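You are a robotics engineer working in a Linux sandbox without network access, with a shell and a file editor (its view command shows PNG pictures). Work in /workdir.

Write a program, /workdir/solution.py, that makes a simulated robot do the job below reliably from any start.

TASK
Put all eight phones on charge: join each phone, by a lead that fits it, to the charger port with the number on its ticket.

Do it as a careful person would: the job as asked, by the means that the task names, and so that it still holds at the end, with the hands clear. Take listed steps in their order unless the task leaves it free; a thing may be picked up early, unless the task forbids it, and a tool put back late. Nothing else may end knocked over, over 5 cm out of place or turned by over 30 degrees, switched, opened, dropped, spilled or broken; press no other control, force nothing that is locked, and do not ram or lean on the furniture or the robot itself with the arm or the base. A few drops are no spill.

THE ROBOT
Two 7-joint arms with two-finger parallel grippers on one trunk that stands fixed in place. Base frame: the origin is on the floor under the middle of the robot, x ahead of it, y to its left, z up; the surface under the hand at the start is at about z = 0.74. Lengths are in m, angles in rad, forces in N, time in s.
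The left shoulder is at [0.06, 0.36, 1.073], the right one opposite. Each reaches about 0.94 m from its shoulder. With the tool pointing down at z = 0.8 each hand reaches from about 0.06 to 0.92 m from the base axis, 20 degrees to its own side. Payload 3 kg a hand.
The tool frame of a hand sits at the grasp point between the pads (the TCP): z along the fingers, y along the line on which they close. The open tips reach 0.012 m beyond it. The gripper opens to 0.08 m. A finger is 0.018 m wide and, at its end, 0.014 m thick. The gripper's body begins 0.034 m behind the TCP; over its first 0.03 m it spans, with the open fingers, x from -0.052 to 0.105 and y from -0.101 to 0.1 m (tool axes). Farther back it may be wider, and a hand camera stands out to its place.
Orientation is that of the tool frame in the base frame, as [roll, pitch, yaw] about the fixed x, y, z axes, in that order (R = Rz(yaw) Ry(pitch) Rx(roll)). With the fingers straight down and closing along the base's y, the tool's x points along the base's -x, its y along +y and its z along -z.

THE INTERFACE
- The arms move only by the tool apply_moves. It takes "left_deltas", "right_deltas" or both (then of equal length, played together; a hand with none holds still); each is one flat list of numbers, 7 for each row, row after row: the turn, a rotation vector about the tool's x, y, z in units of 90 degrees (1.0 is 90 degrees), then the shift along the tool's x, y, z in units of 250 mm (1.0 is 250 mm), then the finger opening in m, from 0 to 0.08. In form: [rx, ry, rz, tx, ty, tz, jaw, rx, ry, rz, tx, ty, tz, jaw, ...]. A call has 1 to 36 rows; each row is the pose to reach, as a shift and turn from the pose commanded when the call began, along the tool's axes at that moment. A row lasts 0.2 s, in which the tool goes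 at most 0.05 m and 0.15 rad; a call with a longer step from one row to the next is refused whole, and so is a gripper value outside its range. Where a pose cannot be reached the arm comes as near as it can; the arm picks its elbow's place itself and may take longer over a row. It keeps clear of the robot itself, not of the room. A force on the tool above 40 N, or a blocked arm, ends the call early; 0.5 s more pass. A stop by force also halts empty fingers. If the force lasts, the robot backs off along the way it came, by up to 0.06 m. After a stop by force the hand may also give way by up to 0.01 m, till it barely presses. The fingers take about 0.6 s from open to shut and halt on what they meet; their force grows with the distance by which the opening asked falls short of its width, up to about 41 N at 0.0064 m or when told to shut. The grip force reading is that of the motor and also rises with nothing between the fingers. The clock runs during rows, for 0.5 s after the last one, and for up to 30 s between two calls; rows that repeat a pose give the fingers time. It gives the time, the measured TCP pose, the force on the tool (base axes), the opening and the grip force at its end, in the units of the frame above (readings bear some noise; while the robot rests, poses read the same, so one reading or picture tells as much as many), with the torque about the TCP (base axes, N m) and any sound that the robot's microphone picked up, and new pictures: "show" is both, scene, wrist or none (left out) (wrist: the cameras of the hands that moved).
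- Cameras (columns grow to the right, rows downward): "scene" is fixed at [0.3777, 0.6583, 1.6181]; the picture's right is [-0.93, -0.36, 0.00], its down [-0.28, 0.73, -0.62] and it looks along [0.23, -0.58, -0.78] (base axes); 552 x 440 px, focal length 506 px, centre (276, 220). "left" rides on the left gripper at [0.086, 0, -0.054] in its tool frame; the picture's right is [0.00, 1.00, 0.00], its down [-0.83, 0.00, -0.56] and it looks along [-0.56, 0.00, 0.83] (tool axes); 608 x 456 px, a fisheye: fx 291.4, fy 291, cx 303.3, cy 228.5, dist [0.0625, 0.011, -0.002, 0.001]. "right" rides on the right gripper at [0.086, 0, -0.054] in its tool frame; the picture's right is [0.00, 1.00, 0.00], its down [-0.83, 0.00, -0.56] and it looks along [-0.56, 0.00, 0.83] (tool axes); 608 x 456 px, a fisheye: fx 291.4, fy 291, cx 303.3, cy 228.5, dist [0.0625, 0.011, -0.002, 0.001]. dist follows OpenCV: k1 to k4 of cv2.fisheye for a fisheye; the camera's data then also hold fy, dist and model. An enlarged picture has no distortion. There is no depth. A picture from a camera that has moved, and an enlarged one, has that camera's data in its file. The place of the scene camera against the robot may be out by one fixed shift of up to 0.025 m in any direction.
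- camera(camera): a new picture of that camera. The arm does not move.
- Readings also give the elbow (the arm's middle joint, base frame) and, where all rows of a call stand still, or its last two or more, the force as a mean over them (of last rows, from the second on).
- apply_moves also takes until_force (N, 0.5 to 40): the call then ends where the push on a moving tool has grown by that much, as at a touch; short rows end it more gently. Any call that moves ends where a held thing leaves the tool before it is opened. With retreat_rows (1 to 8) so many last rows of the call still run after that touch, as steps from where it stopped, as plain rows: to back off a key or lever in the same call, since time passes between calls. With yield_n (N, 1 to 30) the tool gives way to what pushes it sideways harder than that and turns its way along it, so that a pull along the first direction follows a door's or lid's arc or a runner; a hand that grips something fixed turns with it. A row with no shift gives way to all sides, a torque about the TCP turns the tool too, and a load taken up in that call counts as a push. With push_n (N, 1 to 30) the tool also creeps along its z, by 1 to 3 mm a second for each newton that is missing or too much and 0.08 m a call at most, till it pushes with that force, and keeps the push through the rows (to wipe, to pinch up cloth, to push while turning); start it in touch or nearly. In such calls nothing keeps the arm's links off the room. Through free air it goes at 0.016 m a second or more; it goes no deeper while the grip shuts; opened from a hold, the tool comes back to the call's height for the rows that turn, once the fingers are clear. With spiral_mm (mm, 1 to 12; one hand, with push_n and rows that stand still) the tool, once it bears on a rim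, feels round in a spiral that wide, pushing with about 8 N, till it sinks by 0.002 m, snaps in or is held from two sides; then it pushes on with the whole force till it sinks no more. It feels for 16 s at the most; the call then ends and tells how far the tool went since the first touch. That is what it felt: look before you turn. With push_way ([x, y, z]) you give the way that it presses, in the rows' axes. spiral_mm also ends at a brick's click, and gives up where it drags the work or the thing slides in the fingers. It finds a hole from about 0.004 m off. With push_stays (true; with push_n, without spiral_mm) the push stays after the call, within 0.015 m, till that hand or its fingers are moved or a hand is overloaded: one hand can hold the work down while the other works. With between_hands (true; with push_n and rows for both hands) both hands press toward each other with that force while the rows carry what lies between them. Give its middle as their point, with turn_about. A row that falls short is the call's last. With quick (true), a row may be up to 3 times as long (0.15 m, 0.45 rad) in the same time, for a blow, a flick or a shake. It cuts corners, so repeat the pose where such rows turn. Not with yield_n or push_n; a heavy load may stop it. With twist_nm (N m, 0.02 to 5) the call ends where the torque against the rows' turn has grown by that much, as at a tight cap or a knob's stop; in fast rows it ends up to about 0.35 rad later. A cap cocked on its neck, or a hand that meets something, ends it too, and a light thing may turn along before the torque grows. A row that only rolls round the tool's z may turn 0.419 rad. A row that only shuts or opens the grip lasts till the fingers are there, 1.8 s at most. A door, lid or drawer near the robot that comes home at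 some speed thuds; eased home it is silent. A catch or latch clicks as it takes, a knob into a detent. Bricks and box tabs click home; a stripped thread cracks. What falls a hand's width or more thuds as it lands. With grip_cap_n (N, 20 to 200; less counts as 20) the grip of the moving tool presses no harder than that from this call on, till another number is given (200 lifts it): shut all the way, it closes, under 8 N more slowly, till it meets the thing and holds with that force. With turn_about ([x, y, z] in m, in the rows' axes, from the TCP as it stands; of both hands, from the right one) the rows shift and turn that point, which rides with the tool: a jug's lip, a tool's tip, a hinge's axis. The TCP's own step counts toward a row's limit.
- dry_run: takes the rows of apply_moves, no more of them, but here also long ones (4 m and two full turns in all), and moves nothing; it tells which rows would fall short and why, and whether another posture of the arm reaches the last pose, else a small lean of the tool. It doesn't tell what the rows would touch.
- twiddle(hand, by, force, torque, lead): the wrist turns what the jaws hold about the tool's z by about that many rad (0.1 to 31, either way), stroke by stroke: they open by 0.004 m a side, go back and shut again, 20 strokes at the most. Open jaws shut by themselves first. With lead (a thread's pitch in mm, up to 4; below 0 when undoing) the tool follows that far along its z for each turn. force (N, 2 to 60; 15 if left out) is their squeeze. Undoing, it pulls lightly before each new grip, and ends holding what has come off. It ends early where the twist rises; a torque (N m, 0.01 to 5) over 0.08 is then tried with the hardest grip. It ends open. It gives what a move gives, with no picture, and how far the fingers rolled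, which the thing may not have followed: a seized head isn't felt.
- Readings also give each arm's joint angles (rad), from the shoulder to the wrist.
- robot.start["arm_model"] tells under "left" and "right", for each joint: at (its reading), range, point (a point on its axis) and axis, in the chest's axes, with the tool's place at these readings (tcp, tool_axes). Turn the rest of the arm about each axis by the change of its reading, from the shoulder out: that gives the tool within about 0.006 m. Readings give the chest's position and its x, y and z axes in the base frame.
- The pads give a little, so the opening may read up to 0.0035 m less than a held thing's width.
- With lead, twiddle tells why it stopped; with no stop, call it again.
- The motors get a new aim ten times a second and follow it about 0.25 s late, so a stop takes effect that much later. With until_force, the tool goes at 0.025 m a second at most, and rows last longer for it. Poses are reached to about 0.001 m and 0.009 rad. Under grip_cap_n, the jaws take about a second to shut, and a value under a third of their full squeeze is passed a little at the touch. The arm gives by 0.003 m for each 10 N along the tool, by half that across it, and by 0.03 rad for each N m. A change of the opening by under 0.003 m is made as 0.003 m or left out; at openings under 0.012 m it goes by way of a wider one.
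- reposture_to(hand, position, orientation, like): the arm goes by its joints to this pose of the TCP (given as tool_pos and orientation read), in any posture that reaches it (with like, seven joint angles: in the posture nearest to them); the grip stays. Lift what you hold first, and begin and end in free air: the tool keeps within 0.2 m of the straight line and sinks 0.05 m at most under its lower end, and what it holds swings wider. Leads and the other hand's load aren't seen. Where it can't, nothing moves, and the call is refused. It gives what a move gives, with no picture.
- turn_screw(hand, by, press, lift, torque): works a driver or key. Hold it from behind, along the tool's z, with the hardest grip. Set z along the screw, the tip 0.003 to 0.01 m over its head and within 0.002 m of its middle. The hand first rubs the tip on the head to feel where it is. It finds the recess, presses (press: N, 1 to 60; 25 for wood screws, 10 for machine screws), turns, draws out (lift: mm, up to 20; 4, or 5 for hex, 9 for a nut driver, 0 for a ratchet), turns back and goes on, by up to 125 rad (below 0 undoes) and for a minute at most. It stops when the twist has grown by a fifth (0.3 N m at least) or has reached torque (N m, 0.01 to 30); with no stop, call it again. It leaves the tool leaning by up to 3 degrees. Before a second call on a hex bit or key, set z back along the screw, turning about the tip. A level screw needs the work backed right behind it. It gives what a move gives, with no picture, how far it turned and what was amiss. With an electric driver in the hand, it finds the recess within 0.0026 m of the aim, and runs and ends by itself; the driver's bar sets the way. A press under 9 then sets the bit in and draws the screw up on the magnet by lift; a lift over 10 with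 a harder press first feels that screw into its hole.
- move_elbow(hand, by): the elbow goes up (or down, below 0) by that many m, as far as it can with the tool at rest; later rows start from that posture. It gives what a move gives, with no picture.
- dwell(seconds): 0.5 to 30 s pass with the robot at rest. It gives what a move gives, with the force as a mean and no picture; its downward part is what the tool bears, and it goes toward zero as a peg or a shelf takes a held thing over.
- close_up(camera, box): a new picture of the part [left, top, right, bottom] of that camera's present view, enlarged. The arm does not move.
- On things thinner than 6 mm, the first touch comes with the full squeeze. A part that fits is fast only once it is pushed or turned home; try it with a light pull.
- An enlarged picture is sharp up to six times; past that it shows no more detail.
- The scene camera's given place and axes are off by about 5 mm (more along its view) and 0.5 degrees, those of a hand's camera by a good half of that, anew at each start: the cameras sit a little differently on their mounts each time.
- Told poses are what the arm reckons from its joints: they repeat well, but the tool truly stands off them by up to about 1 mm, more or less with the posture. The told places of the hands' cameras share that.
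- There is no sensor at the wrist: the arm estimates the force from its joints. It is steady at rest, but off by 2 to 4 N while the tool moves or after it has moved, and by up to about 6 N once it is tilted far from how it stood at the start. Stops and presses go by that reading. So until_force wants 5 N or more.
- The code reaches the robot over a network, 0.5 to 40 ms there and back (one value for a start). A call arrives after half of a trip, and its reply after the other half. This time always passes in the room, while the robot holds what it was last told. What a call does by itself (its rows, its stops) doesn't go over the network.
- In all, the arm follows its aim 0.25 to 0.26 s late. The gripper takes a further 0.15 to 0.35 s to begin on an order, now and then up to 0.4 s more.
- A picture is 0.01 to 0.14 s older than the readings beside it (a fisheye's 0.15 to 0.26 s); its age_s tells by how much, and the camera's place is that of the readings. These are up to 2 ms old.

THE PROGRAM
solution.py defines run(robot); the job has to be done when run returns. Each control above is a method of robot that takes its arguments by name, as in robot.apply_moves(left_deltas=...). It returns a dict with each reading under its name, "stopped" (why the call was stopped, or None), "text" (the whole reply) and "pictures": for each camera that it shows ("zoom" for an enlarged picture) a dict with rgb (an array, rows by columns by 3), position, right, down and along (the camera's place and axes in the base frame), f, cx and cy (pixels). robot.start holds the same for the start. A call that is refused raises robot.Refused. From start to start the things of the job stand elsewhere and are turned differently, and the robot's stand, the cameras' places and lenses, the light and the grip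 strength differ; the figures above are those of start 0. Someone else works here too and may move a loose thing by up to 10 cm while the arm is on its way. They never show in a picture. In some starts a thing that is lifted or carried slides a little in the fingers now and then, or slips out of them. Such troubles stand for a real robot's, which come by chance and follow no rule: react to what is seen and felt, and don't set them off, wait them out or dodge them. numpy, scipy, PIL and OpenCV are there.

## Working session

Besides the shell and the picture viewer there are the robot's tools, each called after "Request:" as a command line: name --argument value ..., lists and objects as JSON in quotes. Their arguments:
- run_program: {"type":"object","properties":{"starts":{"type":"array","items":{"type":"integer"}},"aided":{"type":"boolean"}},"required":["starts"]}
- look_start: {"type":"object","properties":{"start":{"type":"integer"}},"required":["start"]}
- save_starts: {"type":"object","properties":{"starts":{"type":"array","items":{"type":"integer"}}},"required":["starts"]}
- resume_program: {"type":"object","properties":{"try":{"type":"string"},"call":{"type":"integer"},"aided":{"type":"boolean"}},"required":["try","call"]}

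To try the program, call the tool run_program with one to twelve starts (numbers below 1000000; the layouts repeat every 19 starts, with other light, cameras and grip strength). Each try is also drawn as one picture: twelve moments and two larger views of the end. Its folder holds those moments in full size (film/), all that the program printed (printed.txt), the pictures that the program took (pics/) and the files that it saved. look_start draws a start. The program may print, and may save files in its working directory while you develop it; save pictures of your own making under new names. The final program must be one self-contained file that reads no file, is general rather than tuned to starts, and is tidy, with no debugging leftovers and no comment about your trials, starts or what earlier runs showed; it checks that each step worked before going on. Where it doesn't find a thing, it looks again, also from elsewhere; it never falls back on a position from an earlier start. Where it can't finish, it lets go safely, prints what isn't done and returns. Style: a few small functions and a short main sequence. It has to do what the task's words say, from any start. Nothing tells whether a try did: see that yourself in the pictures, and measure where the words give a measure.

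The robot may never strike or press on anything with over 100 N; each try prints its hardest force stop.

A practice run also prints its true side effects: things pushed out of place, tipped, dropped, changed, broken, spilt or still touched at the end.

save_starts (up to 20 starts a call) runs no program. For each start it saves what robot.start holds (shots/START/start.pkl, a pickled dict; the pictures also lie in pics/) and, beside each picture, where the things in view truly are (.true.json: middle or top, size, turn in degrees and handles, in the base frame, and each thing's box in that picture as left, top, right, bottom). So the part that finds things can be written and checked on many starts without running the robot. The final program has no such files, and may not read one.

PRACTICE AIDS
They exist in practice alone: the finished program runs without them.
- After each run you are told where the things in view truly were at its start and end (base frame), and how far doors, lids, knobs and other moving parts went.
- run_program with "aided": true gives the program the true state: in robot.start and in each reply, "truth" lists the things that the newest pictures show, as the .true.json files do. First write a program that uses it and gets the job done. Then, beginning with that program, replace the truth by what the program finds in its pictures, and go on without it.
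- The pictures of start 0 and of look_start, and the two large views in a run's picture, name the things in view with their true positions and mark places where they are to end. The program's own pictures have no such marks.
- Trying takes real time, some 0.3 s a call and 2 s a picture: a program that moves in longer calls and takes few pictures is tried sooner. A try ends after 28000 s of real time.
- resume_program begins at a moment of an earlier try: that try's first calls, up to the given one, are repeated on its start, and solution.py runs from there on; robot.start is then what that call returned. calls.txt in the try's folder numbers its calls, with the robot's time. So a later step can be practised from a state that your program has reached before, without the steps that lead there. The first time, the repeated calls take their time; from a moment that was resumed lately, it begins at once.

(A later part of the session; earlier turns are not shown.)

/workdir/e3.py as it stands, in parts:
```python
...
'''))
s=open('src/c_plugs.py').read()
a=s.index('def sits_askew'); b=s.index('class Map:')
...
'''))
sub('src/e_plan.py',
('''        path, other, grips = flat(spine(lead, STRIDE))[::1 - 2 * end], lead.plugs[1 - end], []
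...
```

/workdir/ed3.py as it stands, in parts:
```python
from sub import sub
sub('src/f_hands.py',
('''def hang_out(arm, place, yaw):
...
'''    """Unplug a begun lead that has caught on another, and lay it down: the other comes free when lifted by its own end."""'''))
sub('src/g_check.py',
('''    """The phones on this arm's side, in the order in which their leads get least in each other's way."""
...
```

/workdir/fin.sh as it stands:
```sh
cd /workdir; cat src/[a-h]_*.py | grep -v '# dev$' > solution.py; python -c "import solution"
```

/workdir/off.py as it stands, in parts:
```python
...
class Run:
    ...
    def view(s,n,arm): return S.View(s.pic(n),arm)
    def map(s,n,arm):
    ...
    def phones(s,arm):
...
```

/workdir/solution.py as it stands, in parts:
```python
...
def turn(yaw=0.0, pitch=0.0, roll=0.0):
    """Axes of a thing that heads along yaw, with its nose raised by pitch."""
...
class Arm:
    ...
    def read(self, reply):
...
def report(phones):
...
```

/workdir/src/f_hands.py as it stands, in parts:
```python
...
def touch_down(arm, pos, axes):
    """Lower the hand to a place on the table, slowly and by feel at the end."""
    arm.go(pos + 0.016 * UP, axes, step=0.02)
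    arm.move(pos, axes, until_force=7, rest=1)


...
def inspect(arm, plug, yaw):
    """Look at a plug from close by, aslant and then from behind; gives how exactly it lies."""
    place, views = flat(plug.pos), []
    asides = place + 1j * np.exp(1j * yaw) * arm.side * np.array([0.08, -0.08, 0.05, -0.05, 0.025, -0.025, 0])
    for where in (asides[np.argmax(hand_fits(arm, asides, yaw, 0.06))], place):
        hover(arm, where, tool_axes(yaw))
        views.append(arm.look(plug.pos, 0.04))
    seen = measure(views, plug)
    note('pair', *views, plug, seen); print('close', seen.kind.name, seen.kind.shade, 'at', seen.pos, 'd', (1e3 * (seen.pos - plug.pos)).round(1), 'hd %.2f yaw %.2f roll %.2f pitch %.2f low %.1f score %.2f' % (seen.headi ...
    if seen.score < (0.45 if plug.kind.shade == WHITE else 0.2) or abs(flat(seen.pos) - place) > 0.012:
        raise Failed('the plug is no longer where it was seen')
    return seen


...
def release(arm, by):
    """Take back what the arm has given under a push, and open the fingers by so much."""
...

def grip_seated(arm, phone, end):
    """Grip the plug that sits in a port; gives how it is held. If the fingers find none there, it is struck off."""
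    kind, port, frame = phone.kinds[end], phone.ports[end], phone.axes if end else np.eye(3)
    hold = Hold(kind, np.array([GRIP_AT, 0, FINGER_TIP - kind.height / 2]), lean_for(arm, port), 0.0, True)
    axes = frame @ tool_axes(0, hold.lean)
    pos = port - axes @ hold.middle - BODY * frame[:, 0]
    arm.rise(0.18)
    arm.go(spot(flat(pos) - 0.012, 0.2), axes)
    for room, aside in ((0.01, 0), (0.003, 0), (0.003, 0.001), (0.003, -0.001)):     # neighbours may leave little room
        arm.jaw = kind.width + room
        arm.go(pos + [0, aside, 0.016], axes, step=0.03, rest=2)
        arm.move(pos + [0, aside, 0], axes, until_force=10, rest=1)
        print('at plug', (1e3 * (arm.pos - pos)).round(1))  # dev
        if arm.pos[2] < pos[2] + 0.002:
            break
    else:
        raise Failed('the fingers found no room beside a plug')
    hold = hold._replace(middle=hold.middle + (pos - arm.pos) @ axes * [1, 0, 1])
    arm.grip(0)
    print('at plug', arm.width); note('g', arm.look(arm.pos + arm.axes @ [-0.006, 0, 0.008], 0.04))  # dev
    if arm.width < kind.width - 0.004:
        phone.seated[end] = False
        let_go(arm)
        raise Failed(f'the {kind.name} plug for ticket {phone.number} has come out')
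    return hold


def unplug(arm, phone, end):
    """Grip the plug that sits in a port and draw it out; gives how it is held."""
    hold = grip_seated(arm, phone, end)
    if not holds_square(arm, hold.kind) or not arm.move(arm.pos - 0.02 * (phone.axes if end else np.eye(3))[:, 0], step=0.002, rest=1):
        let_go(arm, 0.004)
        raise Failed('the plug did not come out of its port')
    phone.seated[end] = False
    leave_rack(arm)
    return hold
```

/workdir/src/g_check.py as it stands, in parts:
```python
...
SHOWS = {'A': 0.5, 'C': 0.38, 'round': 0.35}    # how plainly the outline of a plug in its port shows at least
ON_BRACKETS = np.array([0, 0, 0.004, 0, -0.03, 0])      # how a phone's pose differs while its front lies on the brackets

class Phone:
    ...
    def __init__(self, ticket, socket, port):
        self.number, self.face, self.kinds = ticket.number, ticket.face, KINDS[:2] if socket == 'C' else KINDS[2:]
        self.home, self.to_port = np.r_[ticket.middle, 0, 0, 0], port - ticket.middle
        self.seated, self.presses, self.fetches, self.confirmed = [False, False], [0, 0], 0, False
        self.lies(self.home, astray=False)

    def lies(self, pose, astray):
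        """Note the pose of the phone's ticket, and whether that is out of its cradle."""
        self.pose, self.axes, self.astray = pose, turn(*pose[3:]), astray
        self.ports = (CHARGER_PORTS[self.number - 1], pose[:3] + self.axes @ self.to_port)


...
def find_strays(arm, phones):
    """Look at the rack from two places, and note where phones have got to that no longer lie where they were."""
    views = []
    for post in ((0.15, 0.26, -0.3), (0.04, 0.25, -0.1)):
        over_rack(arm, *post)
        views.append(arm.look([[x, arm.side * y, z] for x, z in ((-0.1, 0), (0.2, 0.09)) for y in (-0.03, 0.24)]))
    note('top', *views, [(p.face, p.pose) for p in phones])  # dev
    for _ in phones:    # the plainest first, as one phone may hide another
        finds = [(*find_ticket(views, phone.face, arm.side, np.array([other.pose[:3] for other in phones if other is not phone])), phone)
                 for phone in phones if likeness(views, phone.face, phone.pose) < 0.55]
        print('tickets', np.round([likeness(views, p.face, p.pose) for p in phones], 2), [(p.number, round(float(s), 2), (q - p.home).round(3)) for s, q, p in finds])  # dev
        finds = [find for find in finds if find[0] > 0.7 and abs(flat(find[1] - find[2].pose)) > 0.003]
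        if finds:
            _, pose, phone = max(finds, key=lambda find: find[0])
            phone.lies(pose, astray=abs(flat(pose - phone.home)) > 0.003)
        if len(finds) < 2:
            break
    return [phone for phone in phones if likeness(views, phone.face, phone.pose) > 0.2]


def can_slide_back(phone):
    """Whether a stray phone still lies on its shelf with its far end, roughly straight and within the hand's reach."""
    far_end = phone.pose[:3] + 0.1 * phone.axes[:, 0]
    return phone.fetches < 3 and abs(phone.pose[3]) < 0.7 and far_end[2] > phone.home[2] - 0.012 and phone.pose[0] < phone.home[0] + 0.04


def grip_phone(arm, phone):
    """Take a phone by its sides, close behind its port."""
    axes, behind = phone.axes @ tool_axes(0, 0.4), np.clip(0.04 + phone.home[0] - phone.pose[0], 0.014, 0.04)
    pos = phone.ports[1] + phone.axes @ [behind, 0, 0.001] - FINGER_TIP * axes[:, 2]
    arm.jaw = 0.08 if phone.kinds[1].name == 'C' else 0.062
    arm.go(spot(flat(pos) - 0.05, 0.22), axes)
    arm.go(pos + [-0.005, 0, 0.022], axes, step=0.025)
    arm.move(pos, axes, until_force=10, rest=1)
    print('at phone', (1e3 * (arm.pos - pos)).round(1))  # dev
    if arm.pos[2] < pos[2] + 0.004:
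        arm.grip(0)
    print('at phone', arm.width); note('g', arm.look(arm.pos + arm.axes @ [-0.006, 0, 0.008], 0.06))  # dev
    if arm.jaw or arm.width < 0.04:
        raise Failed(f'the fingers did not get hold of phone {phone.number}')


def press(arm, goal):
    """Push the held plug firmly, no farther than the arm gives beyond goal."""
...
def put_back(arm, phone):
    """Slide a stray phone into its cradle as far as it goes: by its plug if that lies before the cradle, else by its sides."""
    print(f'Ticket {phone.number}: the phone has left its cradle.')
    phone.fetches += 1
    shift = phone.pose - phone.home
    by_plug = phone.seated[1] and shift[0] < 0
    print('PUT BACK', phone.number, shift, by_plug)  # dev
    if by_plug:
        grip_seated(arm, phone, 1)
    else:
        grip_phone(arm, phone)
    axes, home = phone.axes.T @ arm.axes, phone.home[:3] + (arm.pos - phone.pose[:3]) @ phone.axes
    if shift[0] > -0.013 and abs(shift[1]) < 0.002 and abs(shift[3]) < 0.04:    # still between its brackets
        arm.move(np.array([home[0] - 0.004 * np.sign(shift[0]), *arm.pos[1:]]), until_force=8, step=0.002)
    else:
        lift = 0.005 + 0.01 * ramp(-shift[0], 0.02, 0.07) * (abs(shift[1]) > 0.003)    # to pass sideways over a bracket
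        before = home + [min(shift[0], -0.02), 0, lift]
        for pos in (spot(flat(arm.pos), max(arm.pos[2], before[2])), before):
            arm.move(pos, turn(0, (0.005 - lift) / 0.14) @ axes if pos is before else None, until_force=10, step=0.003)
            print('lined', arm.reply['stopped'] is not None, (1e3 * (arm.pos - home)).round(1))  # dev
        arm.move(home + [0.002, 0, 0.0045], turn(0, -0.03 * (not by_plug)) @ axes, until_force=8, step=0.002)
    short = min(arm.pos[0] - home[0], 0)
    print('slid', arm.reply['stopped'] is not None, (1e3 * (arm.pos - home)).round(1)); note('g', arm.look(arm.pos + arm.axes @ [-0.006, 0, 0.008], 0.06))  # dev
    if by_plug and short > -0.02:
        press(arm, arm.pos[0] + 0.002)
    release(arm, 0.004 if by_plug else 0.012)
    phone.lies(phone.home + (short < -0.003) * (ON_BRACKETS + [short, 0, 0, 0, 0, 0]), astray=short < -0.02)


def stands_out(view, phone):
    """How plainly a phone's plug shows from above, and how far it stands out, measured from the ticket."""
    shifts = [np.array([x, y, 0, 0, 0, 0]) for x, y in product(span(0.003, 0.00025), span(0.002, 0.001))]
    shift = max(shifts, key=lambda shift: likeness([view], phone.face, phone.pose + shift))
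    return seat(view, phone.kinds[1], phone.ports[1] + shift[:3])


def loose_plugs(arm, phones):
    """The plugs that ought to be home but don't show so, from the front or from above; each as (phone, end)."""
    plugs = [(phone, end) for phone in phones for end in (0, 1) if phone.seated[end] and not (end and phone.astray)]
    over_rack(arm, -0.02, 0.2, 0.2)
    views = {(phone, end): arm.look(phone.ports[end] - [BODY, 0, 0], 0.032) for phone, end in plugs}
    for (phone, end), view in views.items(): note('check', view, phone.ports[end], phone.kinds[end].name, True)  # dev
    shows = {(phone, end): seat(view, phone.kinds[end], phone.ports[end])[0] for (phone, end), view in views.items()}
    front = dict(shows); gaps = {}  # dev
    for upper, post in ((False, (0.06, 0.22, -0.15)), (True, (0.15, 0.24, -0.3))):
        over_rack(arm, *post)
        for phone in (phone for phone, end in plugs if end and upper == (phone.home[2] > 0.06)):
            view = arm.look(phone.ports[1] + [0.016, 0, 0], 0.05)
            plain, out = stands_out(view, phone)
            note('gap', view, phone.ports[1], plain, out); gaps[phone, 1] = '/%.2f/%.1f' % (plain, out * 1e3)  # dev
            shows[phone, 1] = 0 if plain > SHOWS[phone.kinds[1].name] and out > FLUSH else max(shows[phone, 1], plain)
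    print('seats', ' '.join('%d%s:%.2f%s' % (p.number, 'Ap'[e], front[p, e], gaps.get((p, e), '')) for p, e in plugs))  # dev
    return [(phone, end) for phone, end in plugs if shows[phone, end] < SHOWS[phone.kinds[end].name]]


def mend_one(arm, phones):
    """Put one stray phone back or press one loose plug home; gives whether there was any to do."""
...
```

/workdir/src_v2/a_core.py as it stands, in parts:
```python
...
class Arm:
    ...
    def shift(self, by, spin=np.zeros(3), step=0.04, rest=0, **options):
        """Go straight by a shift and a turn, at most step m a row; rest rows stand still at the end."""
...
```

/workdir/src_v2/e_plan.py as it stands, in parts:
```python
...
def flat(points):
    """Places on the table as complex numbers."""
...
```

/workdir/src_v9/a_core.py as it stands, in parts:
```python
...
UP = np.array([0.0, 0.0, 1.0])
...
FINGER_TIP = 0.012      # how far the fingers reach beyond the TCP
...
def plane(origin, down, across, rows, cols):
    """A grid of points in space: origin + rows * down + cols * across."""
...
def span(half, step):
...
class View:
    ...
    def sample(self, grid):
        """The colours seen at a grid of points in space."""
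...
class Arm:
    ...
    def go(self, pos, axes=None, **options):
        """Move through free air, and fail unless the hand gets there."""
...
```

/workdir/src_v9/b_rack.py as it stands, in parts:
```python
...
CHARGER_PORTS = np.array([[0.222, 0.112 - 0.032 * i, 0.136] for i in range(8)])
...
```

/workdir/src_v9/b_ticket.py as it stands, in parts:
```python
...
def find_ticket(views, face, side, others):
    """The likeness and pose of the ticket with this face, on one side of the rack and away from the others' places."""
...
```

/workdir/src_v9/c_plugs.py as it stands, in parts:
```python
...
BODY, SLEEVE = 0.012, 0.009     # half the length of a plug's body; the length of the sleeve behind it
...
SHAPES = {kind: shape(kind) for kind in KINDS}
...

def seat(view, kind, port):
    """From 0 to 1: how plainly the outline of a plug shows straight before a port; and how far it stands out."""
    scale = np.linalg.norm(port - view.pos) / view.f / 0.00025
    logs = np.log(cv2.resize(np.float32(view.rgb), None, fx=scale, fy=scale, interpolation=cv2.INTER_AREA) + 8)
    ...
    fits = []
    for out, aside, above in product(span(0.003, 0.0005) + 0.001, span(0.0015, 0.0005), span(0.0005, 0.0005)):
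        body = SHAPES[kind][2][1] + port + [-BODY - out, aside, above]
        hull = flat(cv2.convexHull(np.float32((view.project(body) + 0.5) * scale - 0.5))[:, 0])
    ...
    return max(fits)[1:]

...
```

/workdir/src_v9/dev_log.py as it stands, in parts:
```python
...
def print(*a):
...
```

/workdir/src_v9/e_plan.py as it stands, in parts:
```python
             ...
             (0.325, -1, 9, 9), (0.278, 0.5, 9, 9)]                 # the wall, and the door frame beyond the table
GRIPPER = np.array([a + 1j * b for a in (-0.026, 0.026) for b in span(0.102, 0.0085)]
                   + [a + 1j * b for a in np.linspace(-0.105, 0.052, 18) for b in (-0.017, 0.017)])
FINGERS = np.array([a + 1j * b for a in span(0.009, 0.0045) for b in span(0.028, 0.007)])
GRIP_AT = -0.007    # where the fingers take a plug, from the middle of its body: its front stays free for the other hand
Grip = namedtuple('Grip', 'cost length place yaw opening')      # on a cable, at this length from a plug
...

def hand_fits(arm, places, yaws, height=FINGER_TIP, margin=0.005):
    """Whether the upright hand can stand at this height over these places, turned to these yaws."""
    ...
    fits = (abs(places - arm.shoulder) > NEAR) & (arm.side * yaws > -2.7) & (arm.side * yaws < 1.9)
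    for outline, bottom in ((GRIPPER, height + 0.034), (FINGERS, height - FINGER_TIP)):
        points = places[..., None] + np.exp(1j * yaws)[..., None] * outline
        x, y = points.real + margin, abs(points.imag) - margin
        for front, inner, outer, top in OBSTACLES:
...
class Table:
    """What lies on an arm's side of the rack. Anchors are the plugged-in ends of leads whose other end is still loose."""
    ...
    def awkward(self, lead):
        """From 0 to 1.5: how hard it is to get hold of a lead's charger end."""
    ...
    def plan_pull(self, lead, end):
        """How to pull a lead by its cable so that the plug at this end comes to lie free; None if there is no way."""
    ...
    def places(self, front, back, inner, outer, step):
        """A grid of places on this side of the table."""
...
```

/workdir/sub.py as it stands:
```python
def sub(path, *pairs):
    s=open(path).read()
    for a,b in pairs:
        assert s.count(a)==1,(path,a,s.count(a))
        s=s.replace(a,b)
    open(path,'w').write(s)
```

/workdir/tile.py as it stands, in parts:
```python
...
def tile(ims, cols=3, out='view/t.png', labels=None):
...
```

View /workdir/view/u.png

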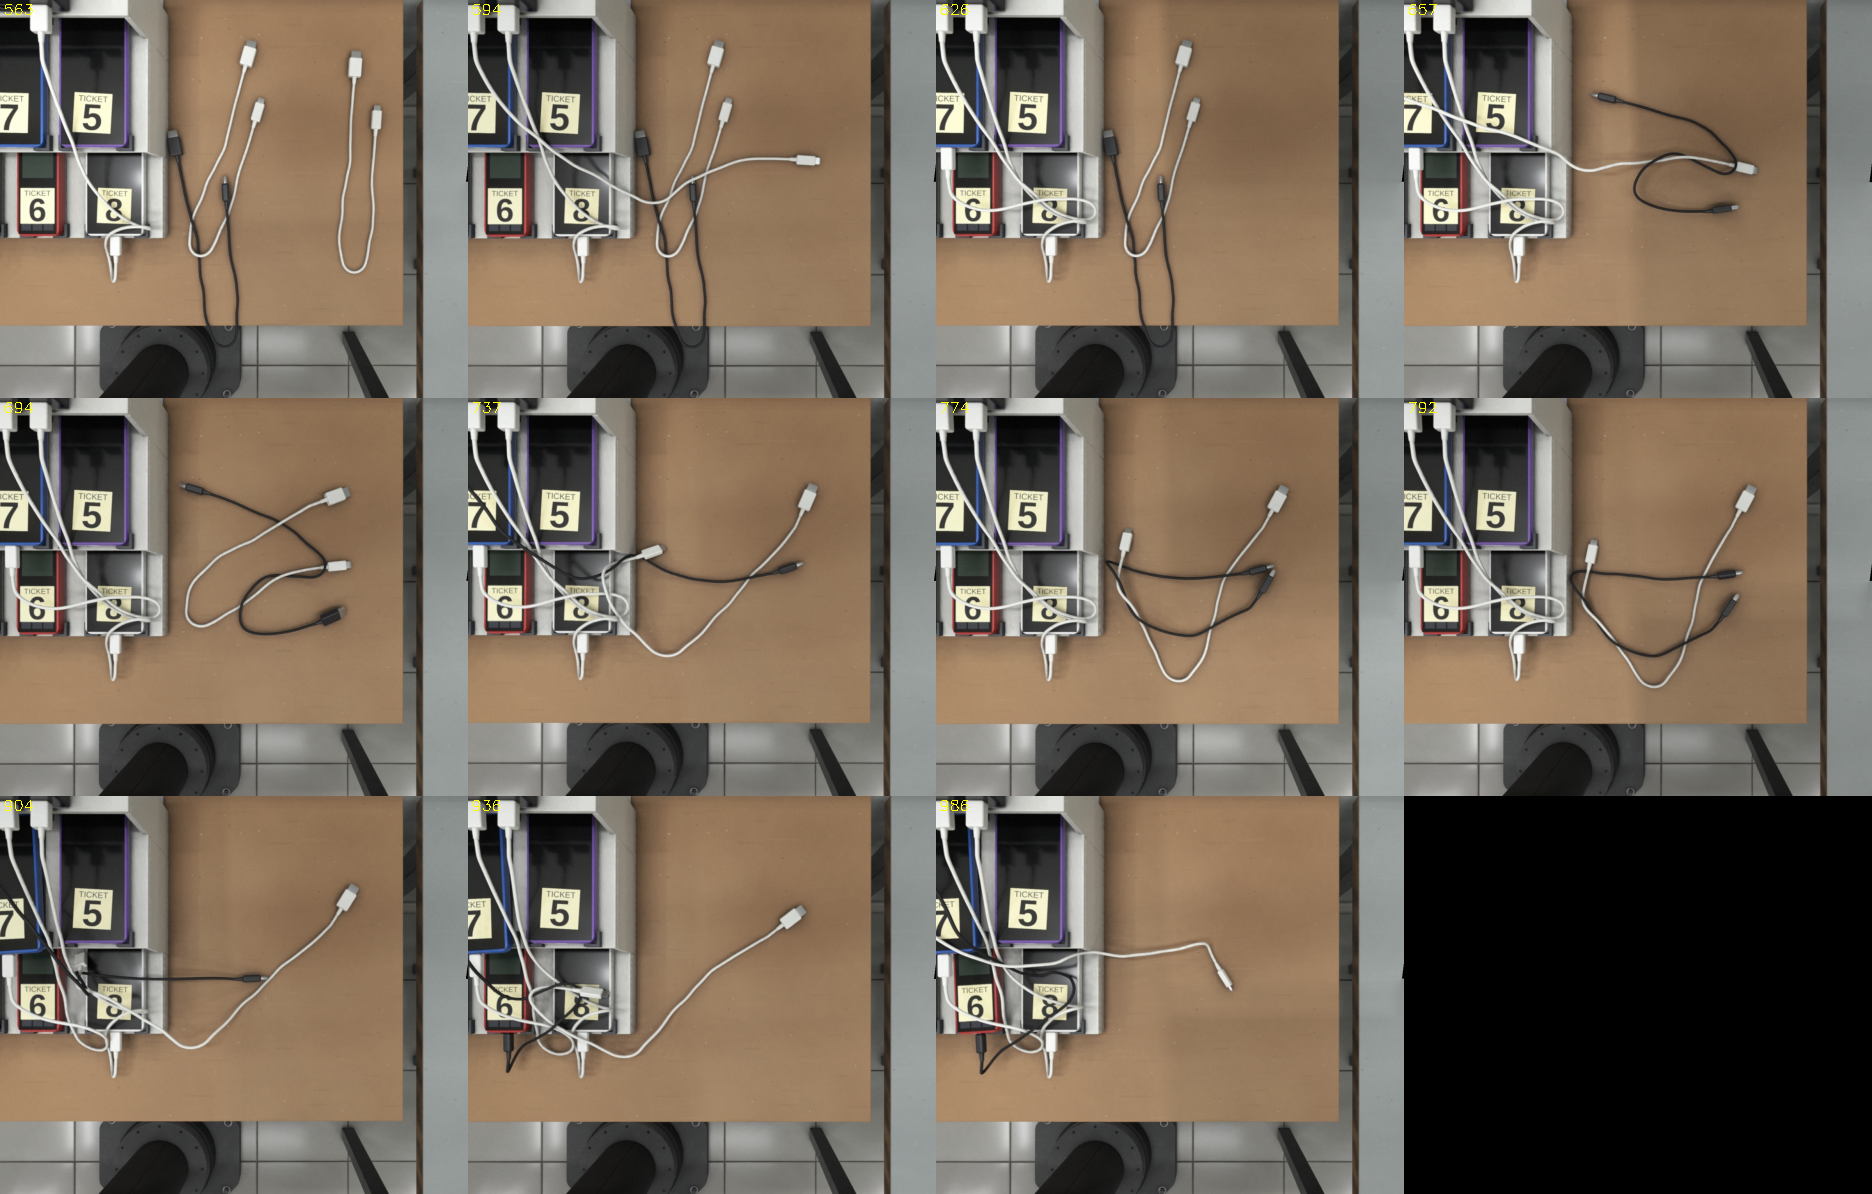

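View /workdir/view/t.png

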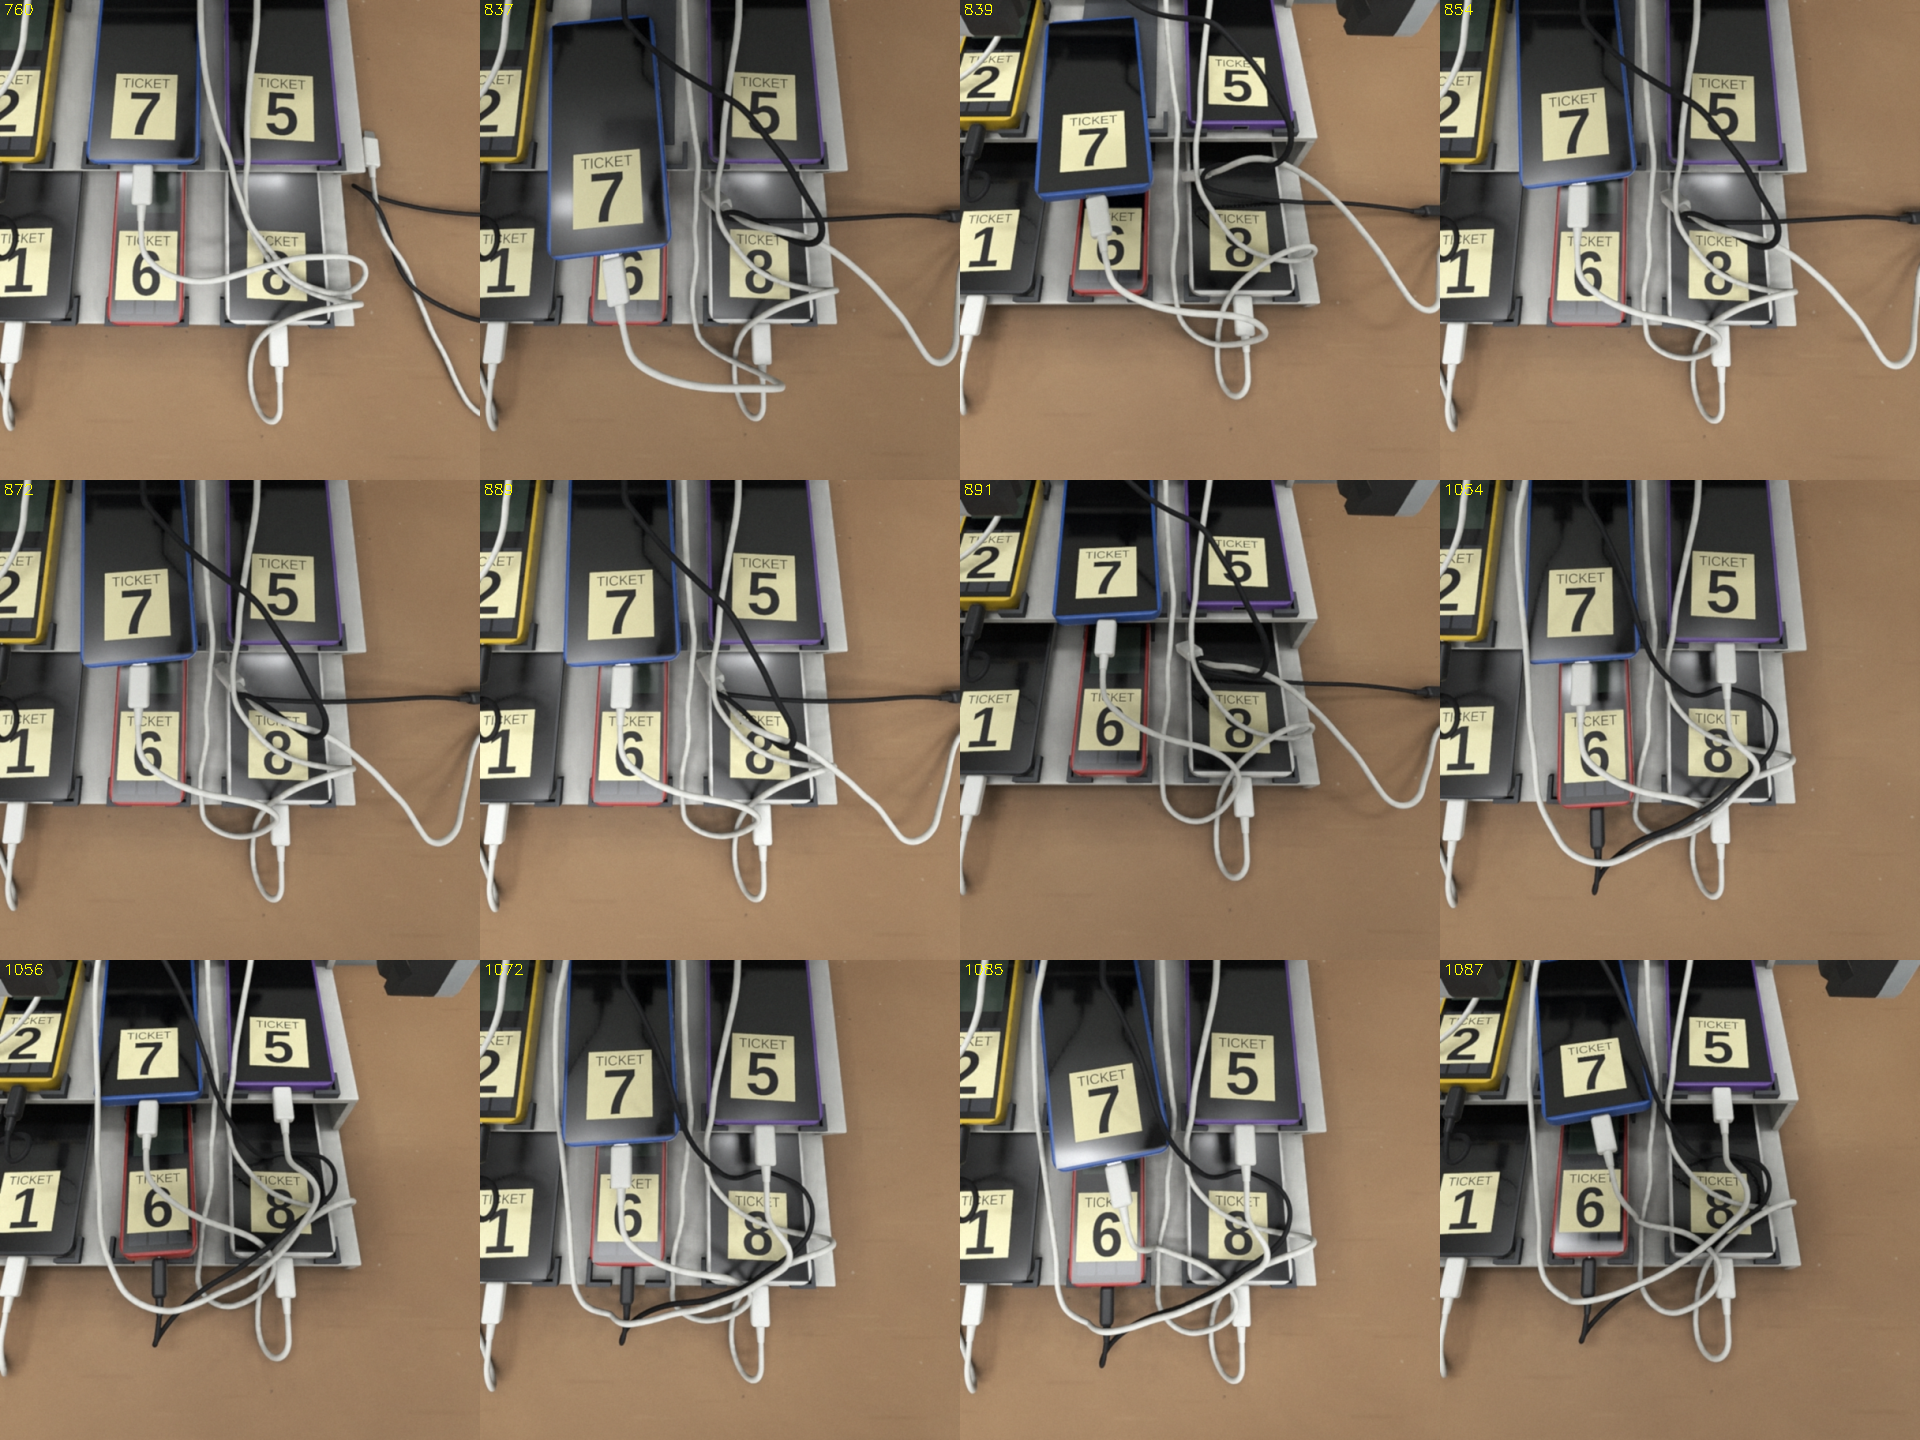

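```bash
cd /workdir; python - <<'E'
from sub import sub
sub('src/c_plugs.py',
 ("def seat(view, kind, port):", "def seat(view, kind, port, axes=np.eye(3)):"),
 ("body = SHAPES[kind][2][1] + port + [-BODY - out, aside, above]", "body = port + (SHAPES[kind][2][1] + [-BODY - out, aside, above]) @ axes.T"))
sub('src/g_check.py', ("return seat(view, phone.kinds[1], phone.ports[1] + shift[:3])", "return seat(view, phone.kinds[1], phone.ports[1] + shift[:3], phone.axes)"))
E
sh fin.sh; python - <<'E'
from off import *
from tile import tile
r=Run('090_start61'); R=r.arms[1]; ph=r.phones(R); p7=ph[2]; ims=[];lab=[]
for a,b in ((760,762),(837,839),(854,856),(872,874),(889,891),(1054,1056),(1085,1087)):
    vs=[r.view(a,R),r.view(b,R)]
    sc,pose=S.find_ticket(vs,p7.face,-1,np.array([p.pose[:3] for p in ph if p is not p7])); p7.lies(pose,True)
    print(a,round(sc,2),pose-p7.home,[np.round(S.stands_out(v,p7),4) for v in vs])
    g=S.plane(p7.ports[1]+0.0035*p7.axes[:,2],-p7.axes[:,0],-p7.axes[:,1],np.arange(-0.015,0.04,0.0002),np.arange(-0.02,0.02,0.0002))
    ims.append(np.uint8(vs[0].sample(g)[...,::-1])); lab.append(a)
tile(ims,7,labels=lab)
E
sed -n 785,835p runs/090_start61/calls.txt | awk '{printf "%s:%.1f%s ", $1, $2-p, substr($4,1,1); p=$2}'
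```

```text
760 0.98 [ 0.001  0.    -0.002  0.006  0.002  0.005] [array([0.803, 0.   ]), array([ 0.87 , -0.001])]
837 0.96 [-0.05   0.009  0.004  0.114 -0.04   0.02 ] [array([ 0.513, -0.002]), array([ 0.55 , -0.001])]
854 0.97 [-0.011  0.007  0.002  0.132 -0.024  0.014] [array([0.584, 0.001]), array([ 0.707, -0.001])]
872 0.98 [-0.011  0.005  0.003  0.1   -0.032  0.011] [array([0.717, 0.001]), array([0.783, 0.001])]
889 0.98 [-0.011  0.003  0.002  0.071 -0.029  0.012] [array([0.782, 0.001]), array([0.783, 0.001])]
1054 0.99 [-0.01   0.003  0.001  0.076 -0.021  0.023] [array([0.733, 0.001]), array([0.825, 0.001])]
1085 0.93 [-0.022 -0.     0.002  0.196 -0.028  0.01 ] [array([0.708, 0.001]), array([0.855, 0.001])]
785:1172.6a 786:5.3a 787:1.7a 788:2.6a 789:0.9a 790:1.6a 791:1.1a 792:1.4a 793:1.7a 794:0.0c 795:1.8a 796:0.0c 797:2.1a 798:1.7a 799:1.3a 800:1.8a 801:0.7a 802:1.3a 803:2.4a 804:1.5a 805:2.6a 806:0.9a 807:1.5a 808:1.1a 809:1.4a 810:1.8a 811:0.0c 812:1.7a 813:0.0c 814:2.1a 815:1.7a 816:1.4a 817:1.5a 818:0.7a 819:1.3a 820:2.1a 821:1.4a 822:2.7a 823:0.9a 824:1.7a 825:1.1a 826:1.5a 827:1.7a 828:0.1c 829:1.7a 830:0.0c 831:1.5a 832:0.1c 833:0.0c 834:0.0c 835:0.1c 
```

View /workdir/view/t.png

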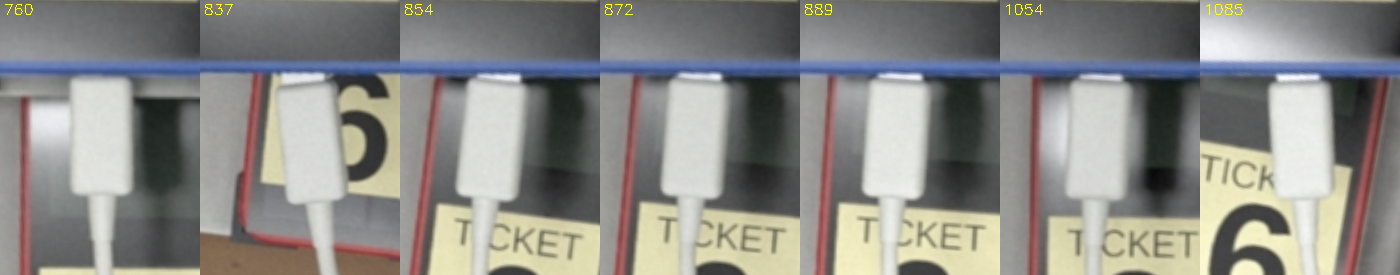

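```bash
cd /workdir; python - <<'E'
from sub import sub
sub('src/e_plan.py',
 ("""GRIPPER = np.array([a + 1j * b for a in (-0.026, 0.026) for b in span(0.102, 0.0085)]
                   + [a + 1j * b for a in np.linspace(-0.105, 0.052, 18) for b in (-0.017, 0.017)])
FINGERS = np.array([a + 1j * b for a in span(0.009, 0.0045) for b in span(0.028, 0.007)])
""", ""),
 ("def hand_fits(", '''def outline(rear, front, half):
    """Points round a box that lies under the hand, along and across its heading."""
    corners = np.array([rear - 1j * half, front - 1j * half, front + 1j * half, rear + 1j * half])
    return np.concatenate([np.linspace(a, b, int(abs(b - a) / 0.007) + 1, endpoint=False) for a, b in zip(corners, np.roll(corners, -1))])


GRIPPER, FINGERS = np.r_[outline(-0.026, 0.026, 0.102), outline(-0.105, 0.052, 0.017)], outline(-0.009, 0.009, 0.028)


def hand_fits('''),
 ("""    for outline, bottom in ((GRIPPER, height + 0.034), (FINGERS, height - FINGER_TIP)):
        points = places[..., None] + np.exp(1j * yaws)[..., None] * outline
""", """    for part, bottom in ((GRIPPER, height + 0.034), (FINGERS, height - FINGER_TIP)):
        points = places[..., None] + np.exp(1j * yaws)[..., None] * part
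"""))
sub('src/f_hands.py',
 ('''    """Lower the hand to a place on the table, slowly and by feel at the end."""
    arm.go(pos + 0.016 * UP, axes, step=0.02)
''', '''    """Lower the hand to a place on the table, slowly and by feel."""
    arm.go(pos + 0.016 * UP, axes, until_force=12)
'''),
 ("""    for where in (asides[np.argmax(hand_fits(arm, asides, yaw, 0.06))], place):
""", """    clear = hand_fits(arm, place + np.outer([0.25, 0.5, 0.75, 1], asides - place), yaw, 0.06).all(0)
    for where in (asides[np.argmax(clear)], place):
"""),
 ("phone.axes if end else np.eye(3)\n    hold", "phone.frames[end]\n    hold"),
 ("(phone.axes if end else np.eye(3))[:, 0]", "phone.frames[end][:, 0]"))
sub('src/g_check.py',
 ("ON_BRACKETS =", "NEAR_ENOUGH = 0.02      # how far from its place a phone that has its plug is left alone\nON_BRACKETS ="),
 ("        self.ports = (CHARGER_PORTS[self.number - 1], pose[:3] + self.axes @ self.to_port)\n",
  "        self.ports, self.frames = (CHARGER_PORTS[self.number - 1], pose[:3] + self.axes @ self.to_port), (np.eye(3), self.axes)\n"),
 ("phone.lies(pose, astray=abs(flat(pose - phone.home)) > 0.003)", "phone.lies(pose, astray=abs(flat(pose - phone.home)) > (NEAR_ENOUGH if phone.seated[1] else 0.003) or abs(pose[3]) > 0.25)"),
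 ("astray=short < -0.02)", "astray=short < -NEAR_ENOUGH)"),
 ("if by_plug and short > -0.02:", "if by_plug and short > -NEAR_ENOUGH:"),
 ("seat(view, phone.kinds[end], phone.ports[end])[0]", "seat(view, phone.kinds[end], phone.ports[end], phone.frames[end])[0]"),
 ("""            grip_seated(arm, phone, end)
            press(arm, arm.pos[0] + 0.002)
            release(arm, 0.004)
            return True
""", """            if end and phone.pose[0] < phone.home[0] - 0.003 and can_slide_back(phone):
                put_back(arm, phone)
            else:
                grip_seated(arm, phone, end)
                press(arm, arm.pos[0] + 0.002)
                release(arm, 0.004)
            return True
"""))
sub('src/c_plugs.py', ("def seat(view, kind, port, axes=np.eye(3)):", "def seat(view, kind, port, axes):"))
E
sh fin.sh; python - <<'E'
from off import *
from tile import tile
import time
print(len(S.GRIPPER),len(S.FINGERS))
r=Run('090_start62'); R=r.arms[1]
t=S.Table(R,r.map(607,R),[],[0,1],[],[])
for l in t.leads:
    t0=time.time(); p=t.plan_pull(l,0); print(l.shade,'pull',p and (np.round(p.grip,3),np.round(p.goal,2),round(p.yaw,2)),time.time()-t0)
r=Run('090_start61'); R=r.arms[1]; ims=[]
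for n in (626,657,694):
    m=r.map(n,R); t=S.Table(R,m,[],[0,1],[],[])
    print([(l.shade,round(l.burden,2),t.awkward(l)) for l in t.leads])
    ims.append(cv2.resize(np.uint8(m.rgb[::-1,::-1,::-1])[180:760,400:940],None,fx=1.15,fy=1.15,interpolation=cv2.INTER_CUBIC))
tile(ims,3)
E
```

```text
132 24
0 pull None 0.10593152046203613
1 pull (array([ 1.609+0.j   ,  0.181+0.j   , -0.093-0.155j, -0.41 +0.j   ,  0.015+0.j   ]), np.complex128(-0.04-0.42j), np.float64(0.49)) 0.11825370788574219
[(0, np.float64(1.2), np.float32(0.0)), (1, np.float64(2.0), 1.5)]
[(0, np.float64(3.24), 1.5), (1, np.float64(0.6), np.float32(0.0))]
[(0, np.float64(2.91), np.float32(0.0)), (1, np.float64(1.2), np.float32(0.0))]
```

View /workdir/view/t.png

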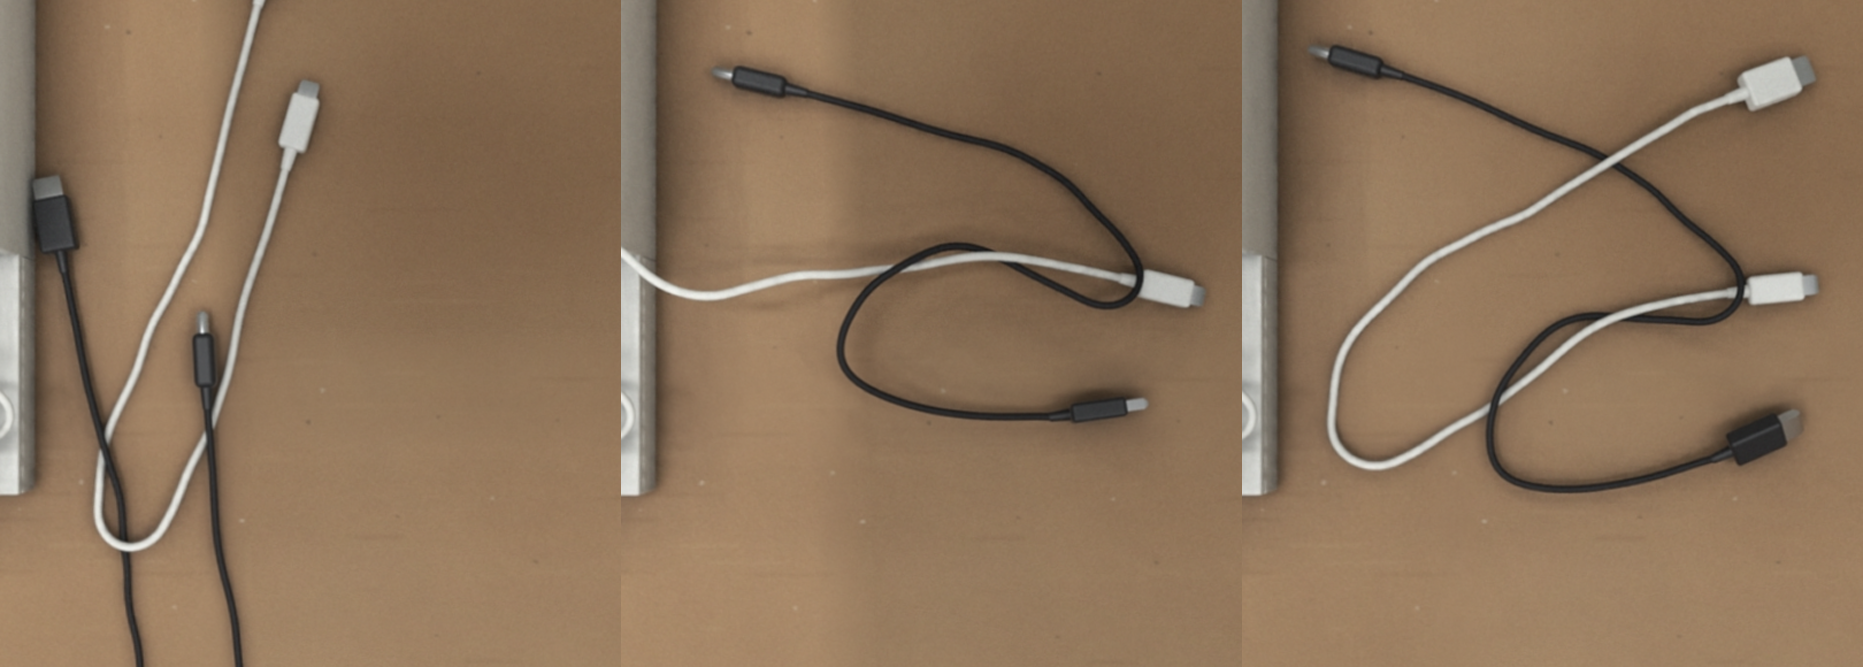

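```bash
cd /workdir; python - <<'E'
from sub import sub
sub('src/g_check.py',
 ("NEAR_ENOUGH = 0.02      # how far from its place a phone that has its plug is left alone", "NEAR_ENOUGH = 0.02      # how far from its place a phone is left alone once it has its plug or was slid back"),
 ("self.lies(self.home, astray=False)", "self.lies(self.home)"),
 ('''    def lies(self, pose, astray):
        """Note the pose of the phone's ticket, and whether that is out of its cradle."""
        self.pose, self.axes, self.astray = pose, turn(*pose[3:]), astray
''', '''    def lies(self, pose, slid_back=False):
        """Note the pose of the phone's ticket, and whether the phone was slid back as far as it goes."""
        self.pose, self.shift, self.axes, self.slid_back = pose, pose - self.home, turn(*pose[3:]), slid_back
'''),
 ("(np.eye(3), self.axes)\n", '''(np.eye(3), self.axes)

    @property
    def astray(self):
        return abs(flat(self.shift)) > (NEAR_ENOUGH if self.seated[1] or self.slid_back else 0.003) or abs(self.shift[3]) > 0.25
'''),
 ("phone.lies(pose, astray=abs(flat(pose - phone.home)) > (NEAR_ENOUGH if phone.seated[1] else 0.003) or abs(pose[3]) > 0.25)", "phone.lies(pose)"),
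 ("astray=short < -NEAR_ENOUGH)", "slid_back=True)"),
 ("    shift = phone.pose - phone.home\n", "    shift = phone.shift\n"),
 ("phone.pose[0] < phone.home[0] + 0.04", "phone.shift[0] < 0.04"),
 ("np.clip(0.04 + phone.home[0] - phone.pose[0], 0.014, 0.04)", "np.clip(0.04 - phone.shift[0], 0.014, 0.04)"),
 ("if end and phone.pose[0] < phone.home[0] - 0.003 and can_slide_back(phone):", "if end and phone.shift[0] < -0.003 and not phone.slid_back and can_slide_back(phone):"))
E
sh fin.sh; cat > lint.py <<'E'
import ast,collections,builtins
s=open('/workdir/solution.py').read(); t=ast.parse(s)
loads=collections.Counter()
for n in ast.walk(t):
    if isinstance(n,ast.Name) and isinstance(n.ctx,ast.Load): loads[n.id]+=1
    if isinstance(n,ast.Attribute) and isinstance(n.ctx,ast.Load): loads[n.attr]+=1
for n in ast.walk(t):
    if isinstance(n,(ast.FunctionDef,ast.ClassDef)) and not loads[n.name] and not n.name.startswith('__') and n.name!='run': print('unused def',n.name)
    if isinstance(n,ast.Attribute) and isinstance(n.ctx,ast.Store) and not loads[n.attr]: print('unused attr',n.attr,n.lineno)
    if isinstance(n,ast.Name) and isinstance(n.ctx,ast.Store) and not loads[n.id] and n.id!='_': print('unused name',n.id,n.lineno)
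    if isinstance(n,ast.alias) and not loads[(n.asname or n.name)]: print('unused import',n.name)
    if isinstance(n,ast.FunctionDef):
        l={m.id for m in ast.walk(n) if isinstance(m,ast.Name) and isinstance(m.ctx,ast.Load)}
        st={m.id for m in ast.walk(n) if isinstance(m,ast.Name) and isinstance(m.ctx,ast.Store)}|{a.arg for a in n.args.args}
        if st-l-{'_','self'}: print('local unused',n.name,st-l-{'_','self'})
defined={n.id for n in ast.walk(t) if isinstance(n,ast.Name) and isinstance(n.ctx,ast.Store)}|{n.name for n in ast.walk(t) if isinstance(n,(ast.FunctionDef,ast.ClassDef,ast.ExceptHandler))}|{a.arg for a in ast.walk(t) if isinstance(a,ast.arg)}|{n.asname or n.name for n in ast.walk(t) if isinstance(n,ast.alias)}|set(dir(builtins))
print('undefined',{n.id for n in ast.walk(t) if isinstance(n,ast.Name)}-defined,'lines',s.count('\n'),'longest',max(map(len,s.splitlines())))
E
python lint.py; grep -n 'astray\|\.lies(' solution.py | cut -c1-150; python - <<'E'
# replay mend_one offline on the saved pictures of 61 with a stand-in arm
from off import *
r=Run('090_start61'); R=r.arms[1]; ph=r.phones(R)
for p in ph: p.seated=[True,True]
S.over_rack=lambda *a:None
S.put_back=lambda a,p:print('  put_back',p.number,p.shift); S.grip_seated=lambda a,p,e:print('  press',p.number,e); S.press=S.release=lambda *a:None; R.pos=np.zeros(3)
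it=iter([1054,1056]); R.look=lambda *a:r.view(next(it),R)
print([p.number for p in S.find_strays(R,ph)],[(p.number,p.shift,p.astray) for p in ph])
for p in ph: print(p.number,S.stands_out(r.view(1054,R),p),S.seat(r.view(1056,R),p.kinds[1],p.ports[1],p.frames[1]))
r=Run('090_start60'); R=r.arms[1]; ph=r.phones(R)
for p in ph: p.seated=[True,True]
it=iter(r.nums[-28:]); R.look=lambda *a:r.view(next(it),R); R.pos=np.zeros(3)
print(S.mend_one(R,ph)); S.report(ph)
print(S.hand_fits(R,0.1-0.3j+np.outer([0.25,0.5,0.75,1],[0.08j,-0.08j,0]),0.0,0.06).all(0))
E
```

```text
undefined set() lines 1661 longest 144
1323:        self.lies(self.home)
1331:    def astray(self):
1388:            phone.lies(pose)
1443:    phone.lies(phone.home + (short < -0.003) * (ON_BRACKETS + [short, 0, 0, 0, 0, 0]), slid_back=True)
1455:    plugs = [(phone, end) for phone in phones for end in (0, 1) if phone.seated[end] and not (end and phone.astray)]
1472:        if phone.astray and can_slide_back(phone):
1644:              'Not back in their cradles': [phone for phone in phones if phone.astray],
[8, 6, 7, 5] [(8, array([0., 0., 0., 0., 0., 0.]), np.False_), (6, array([-0.001, -0.004,  0.   ,  0.067, -0.074, -0.058]), np.False_), (7, array([-0.01 ,  0.003,  0.001,  0.076, -0.021,  0.023]), np.False_), (5, array([0., 0., 0., 0., 0., 0.]), np.False_)]
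8 (np.float32(0.56765467), np.float64(-0.0005)) (np.float32(0.6997415), np.float64(0.0005))
6 (np.float32(0.73199975), np.float64(-0.0005)) (np.float32(0.6197787), np.float64(-0.001))
7 (np.float32(0.7331672), np.float64(0.0005)) (np.float32(0.825), np.float64(0.0005))
5 (np.float32(0.7825573), np.float64(0.0)) (np.float32(0.874169), np.float64(-0.0005))
False
All eight phones are on charge.
[ True  True  True]
```

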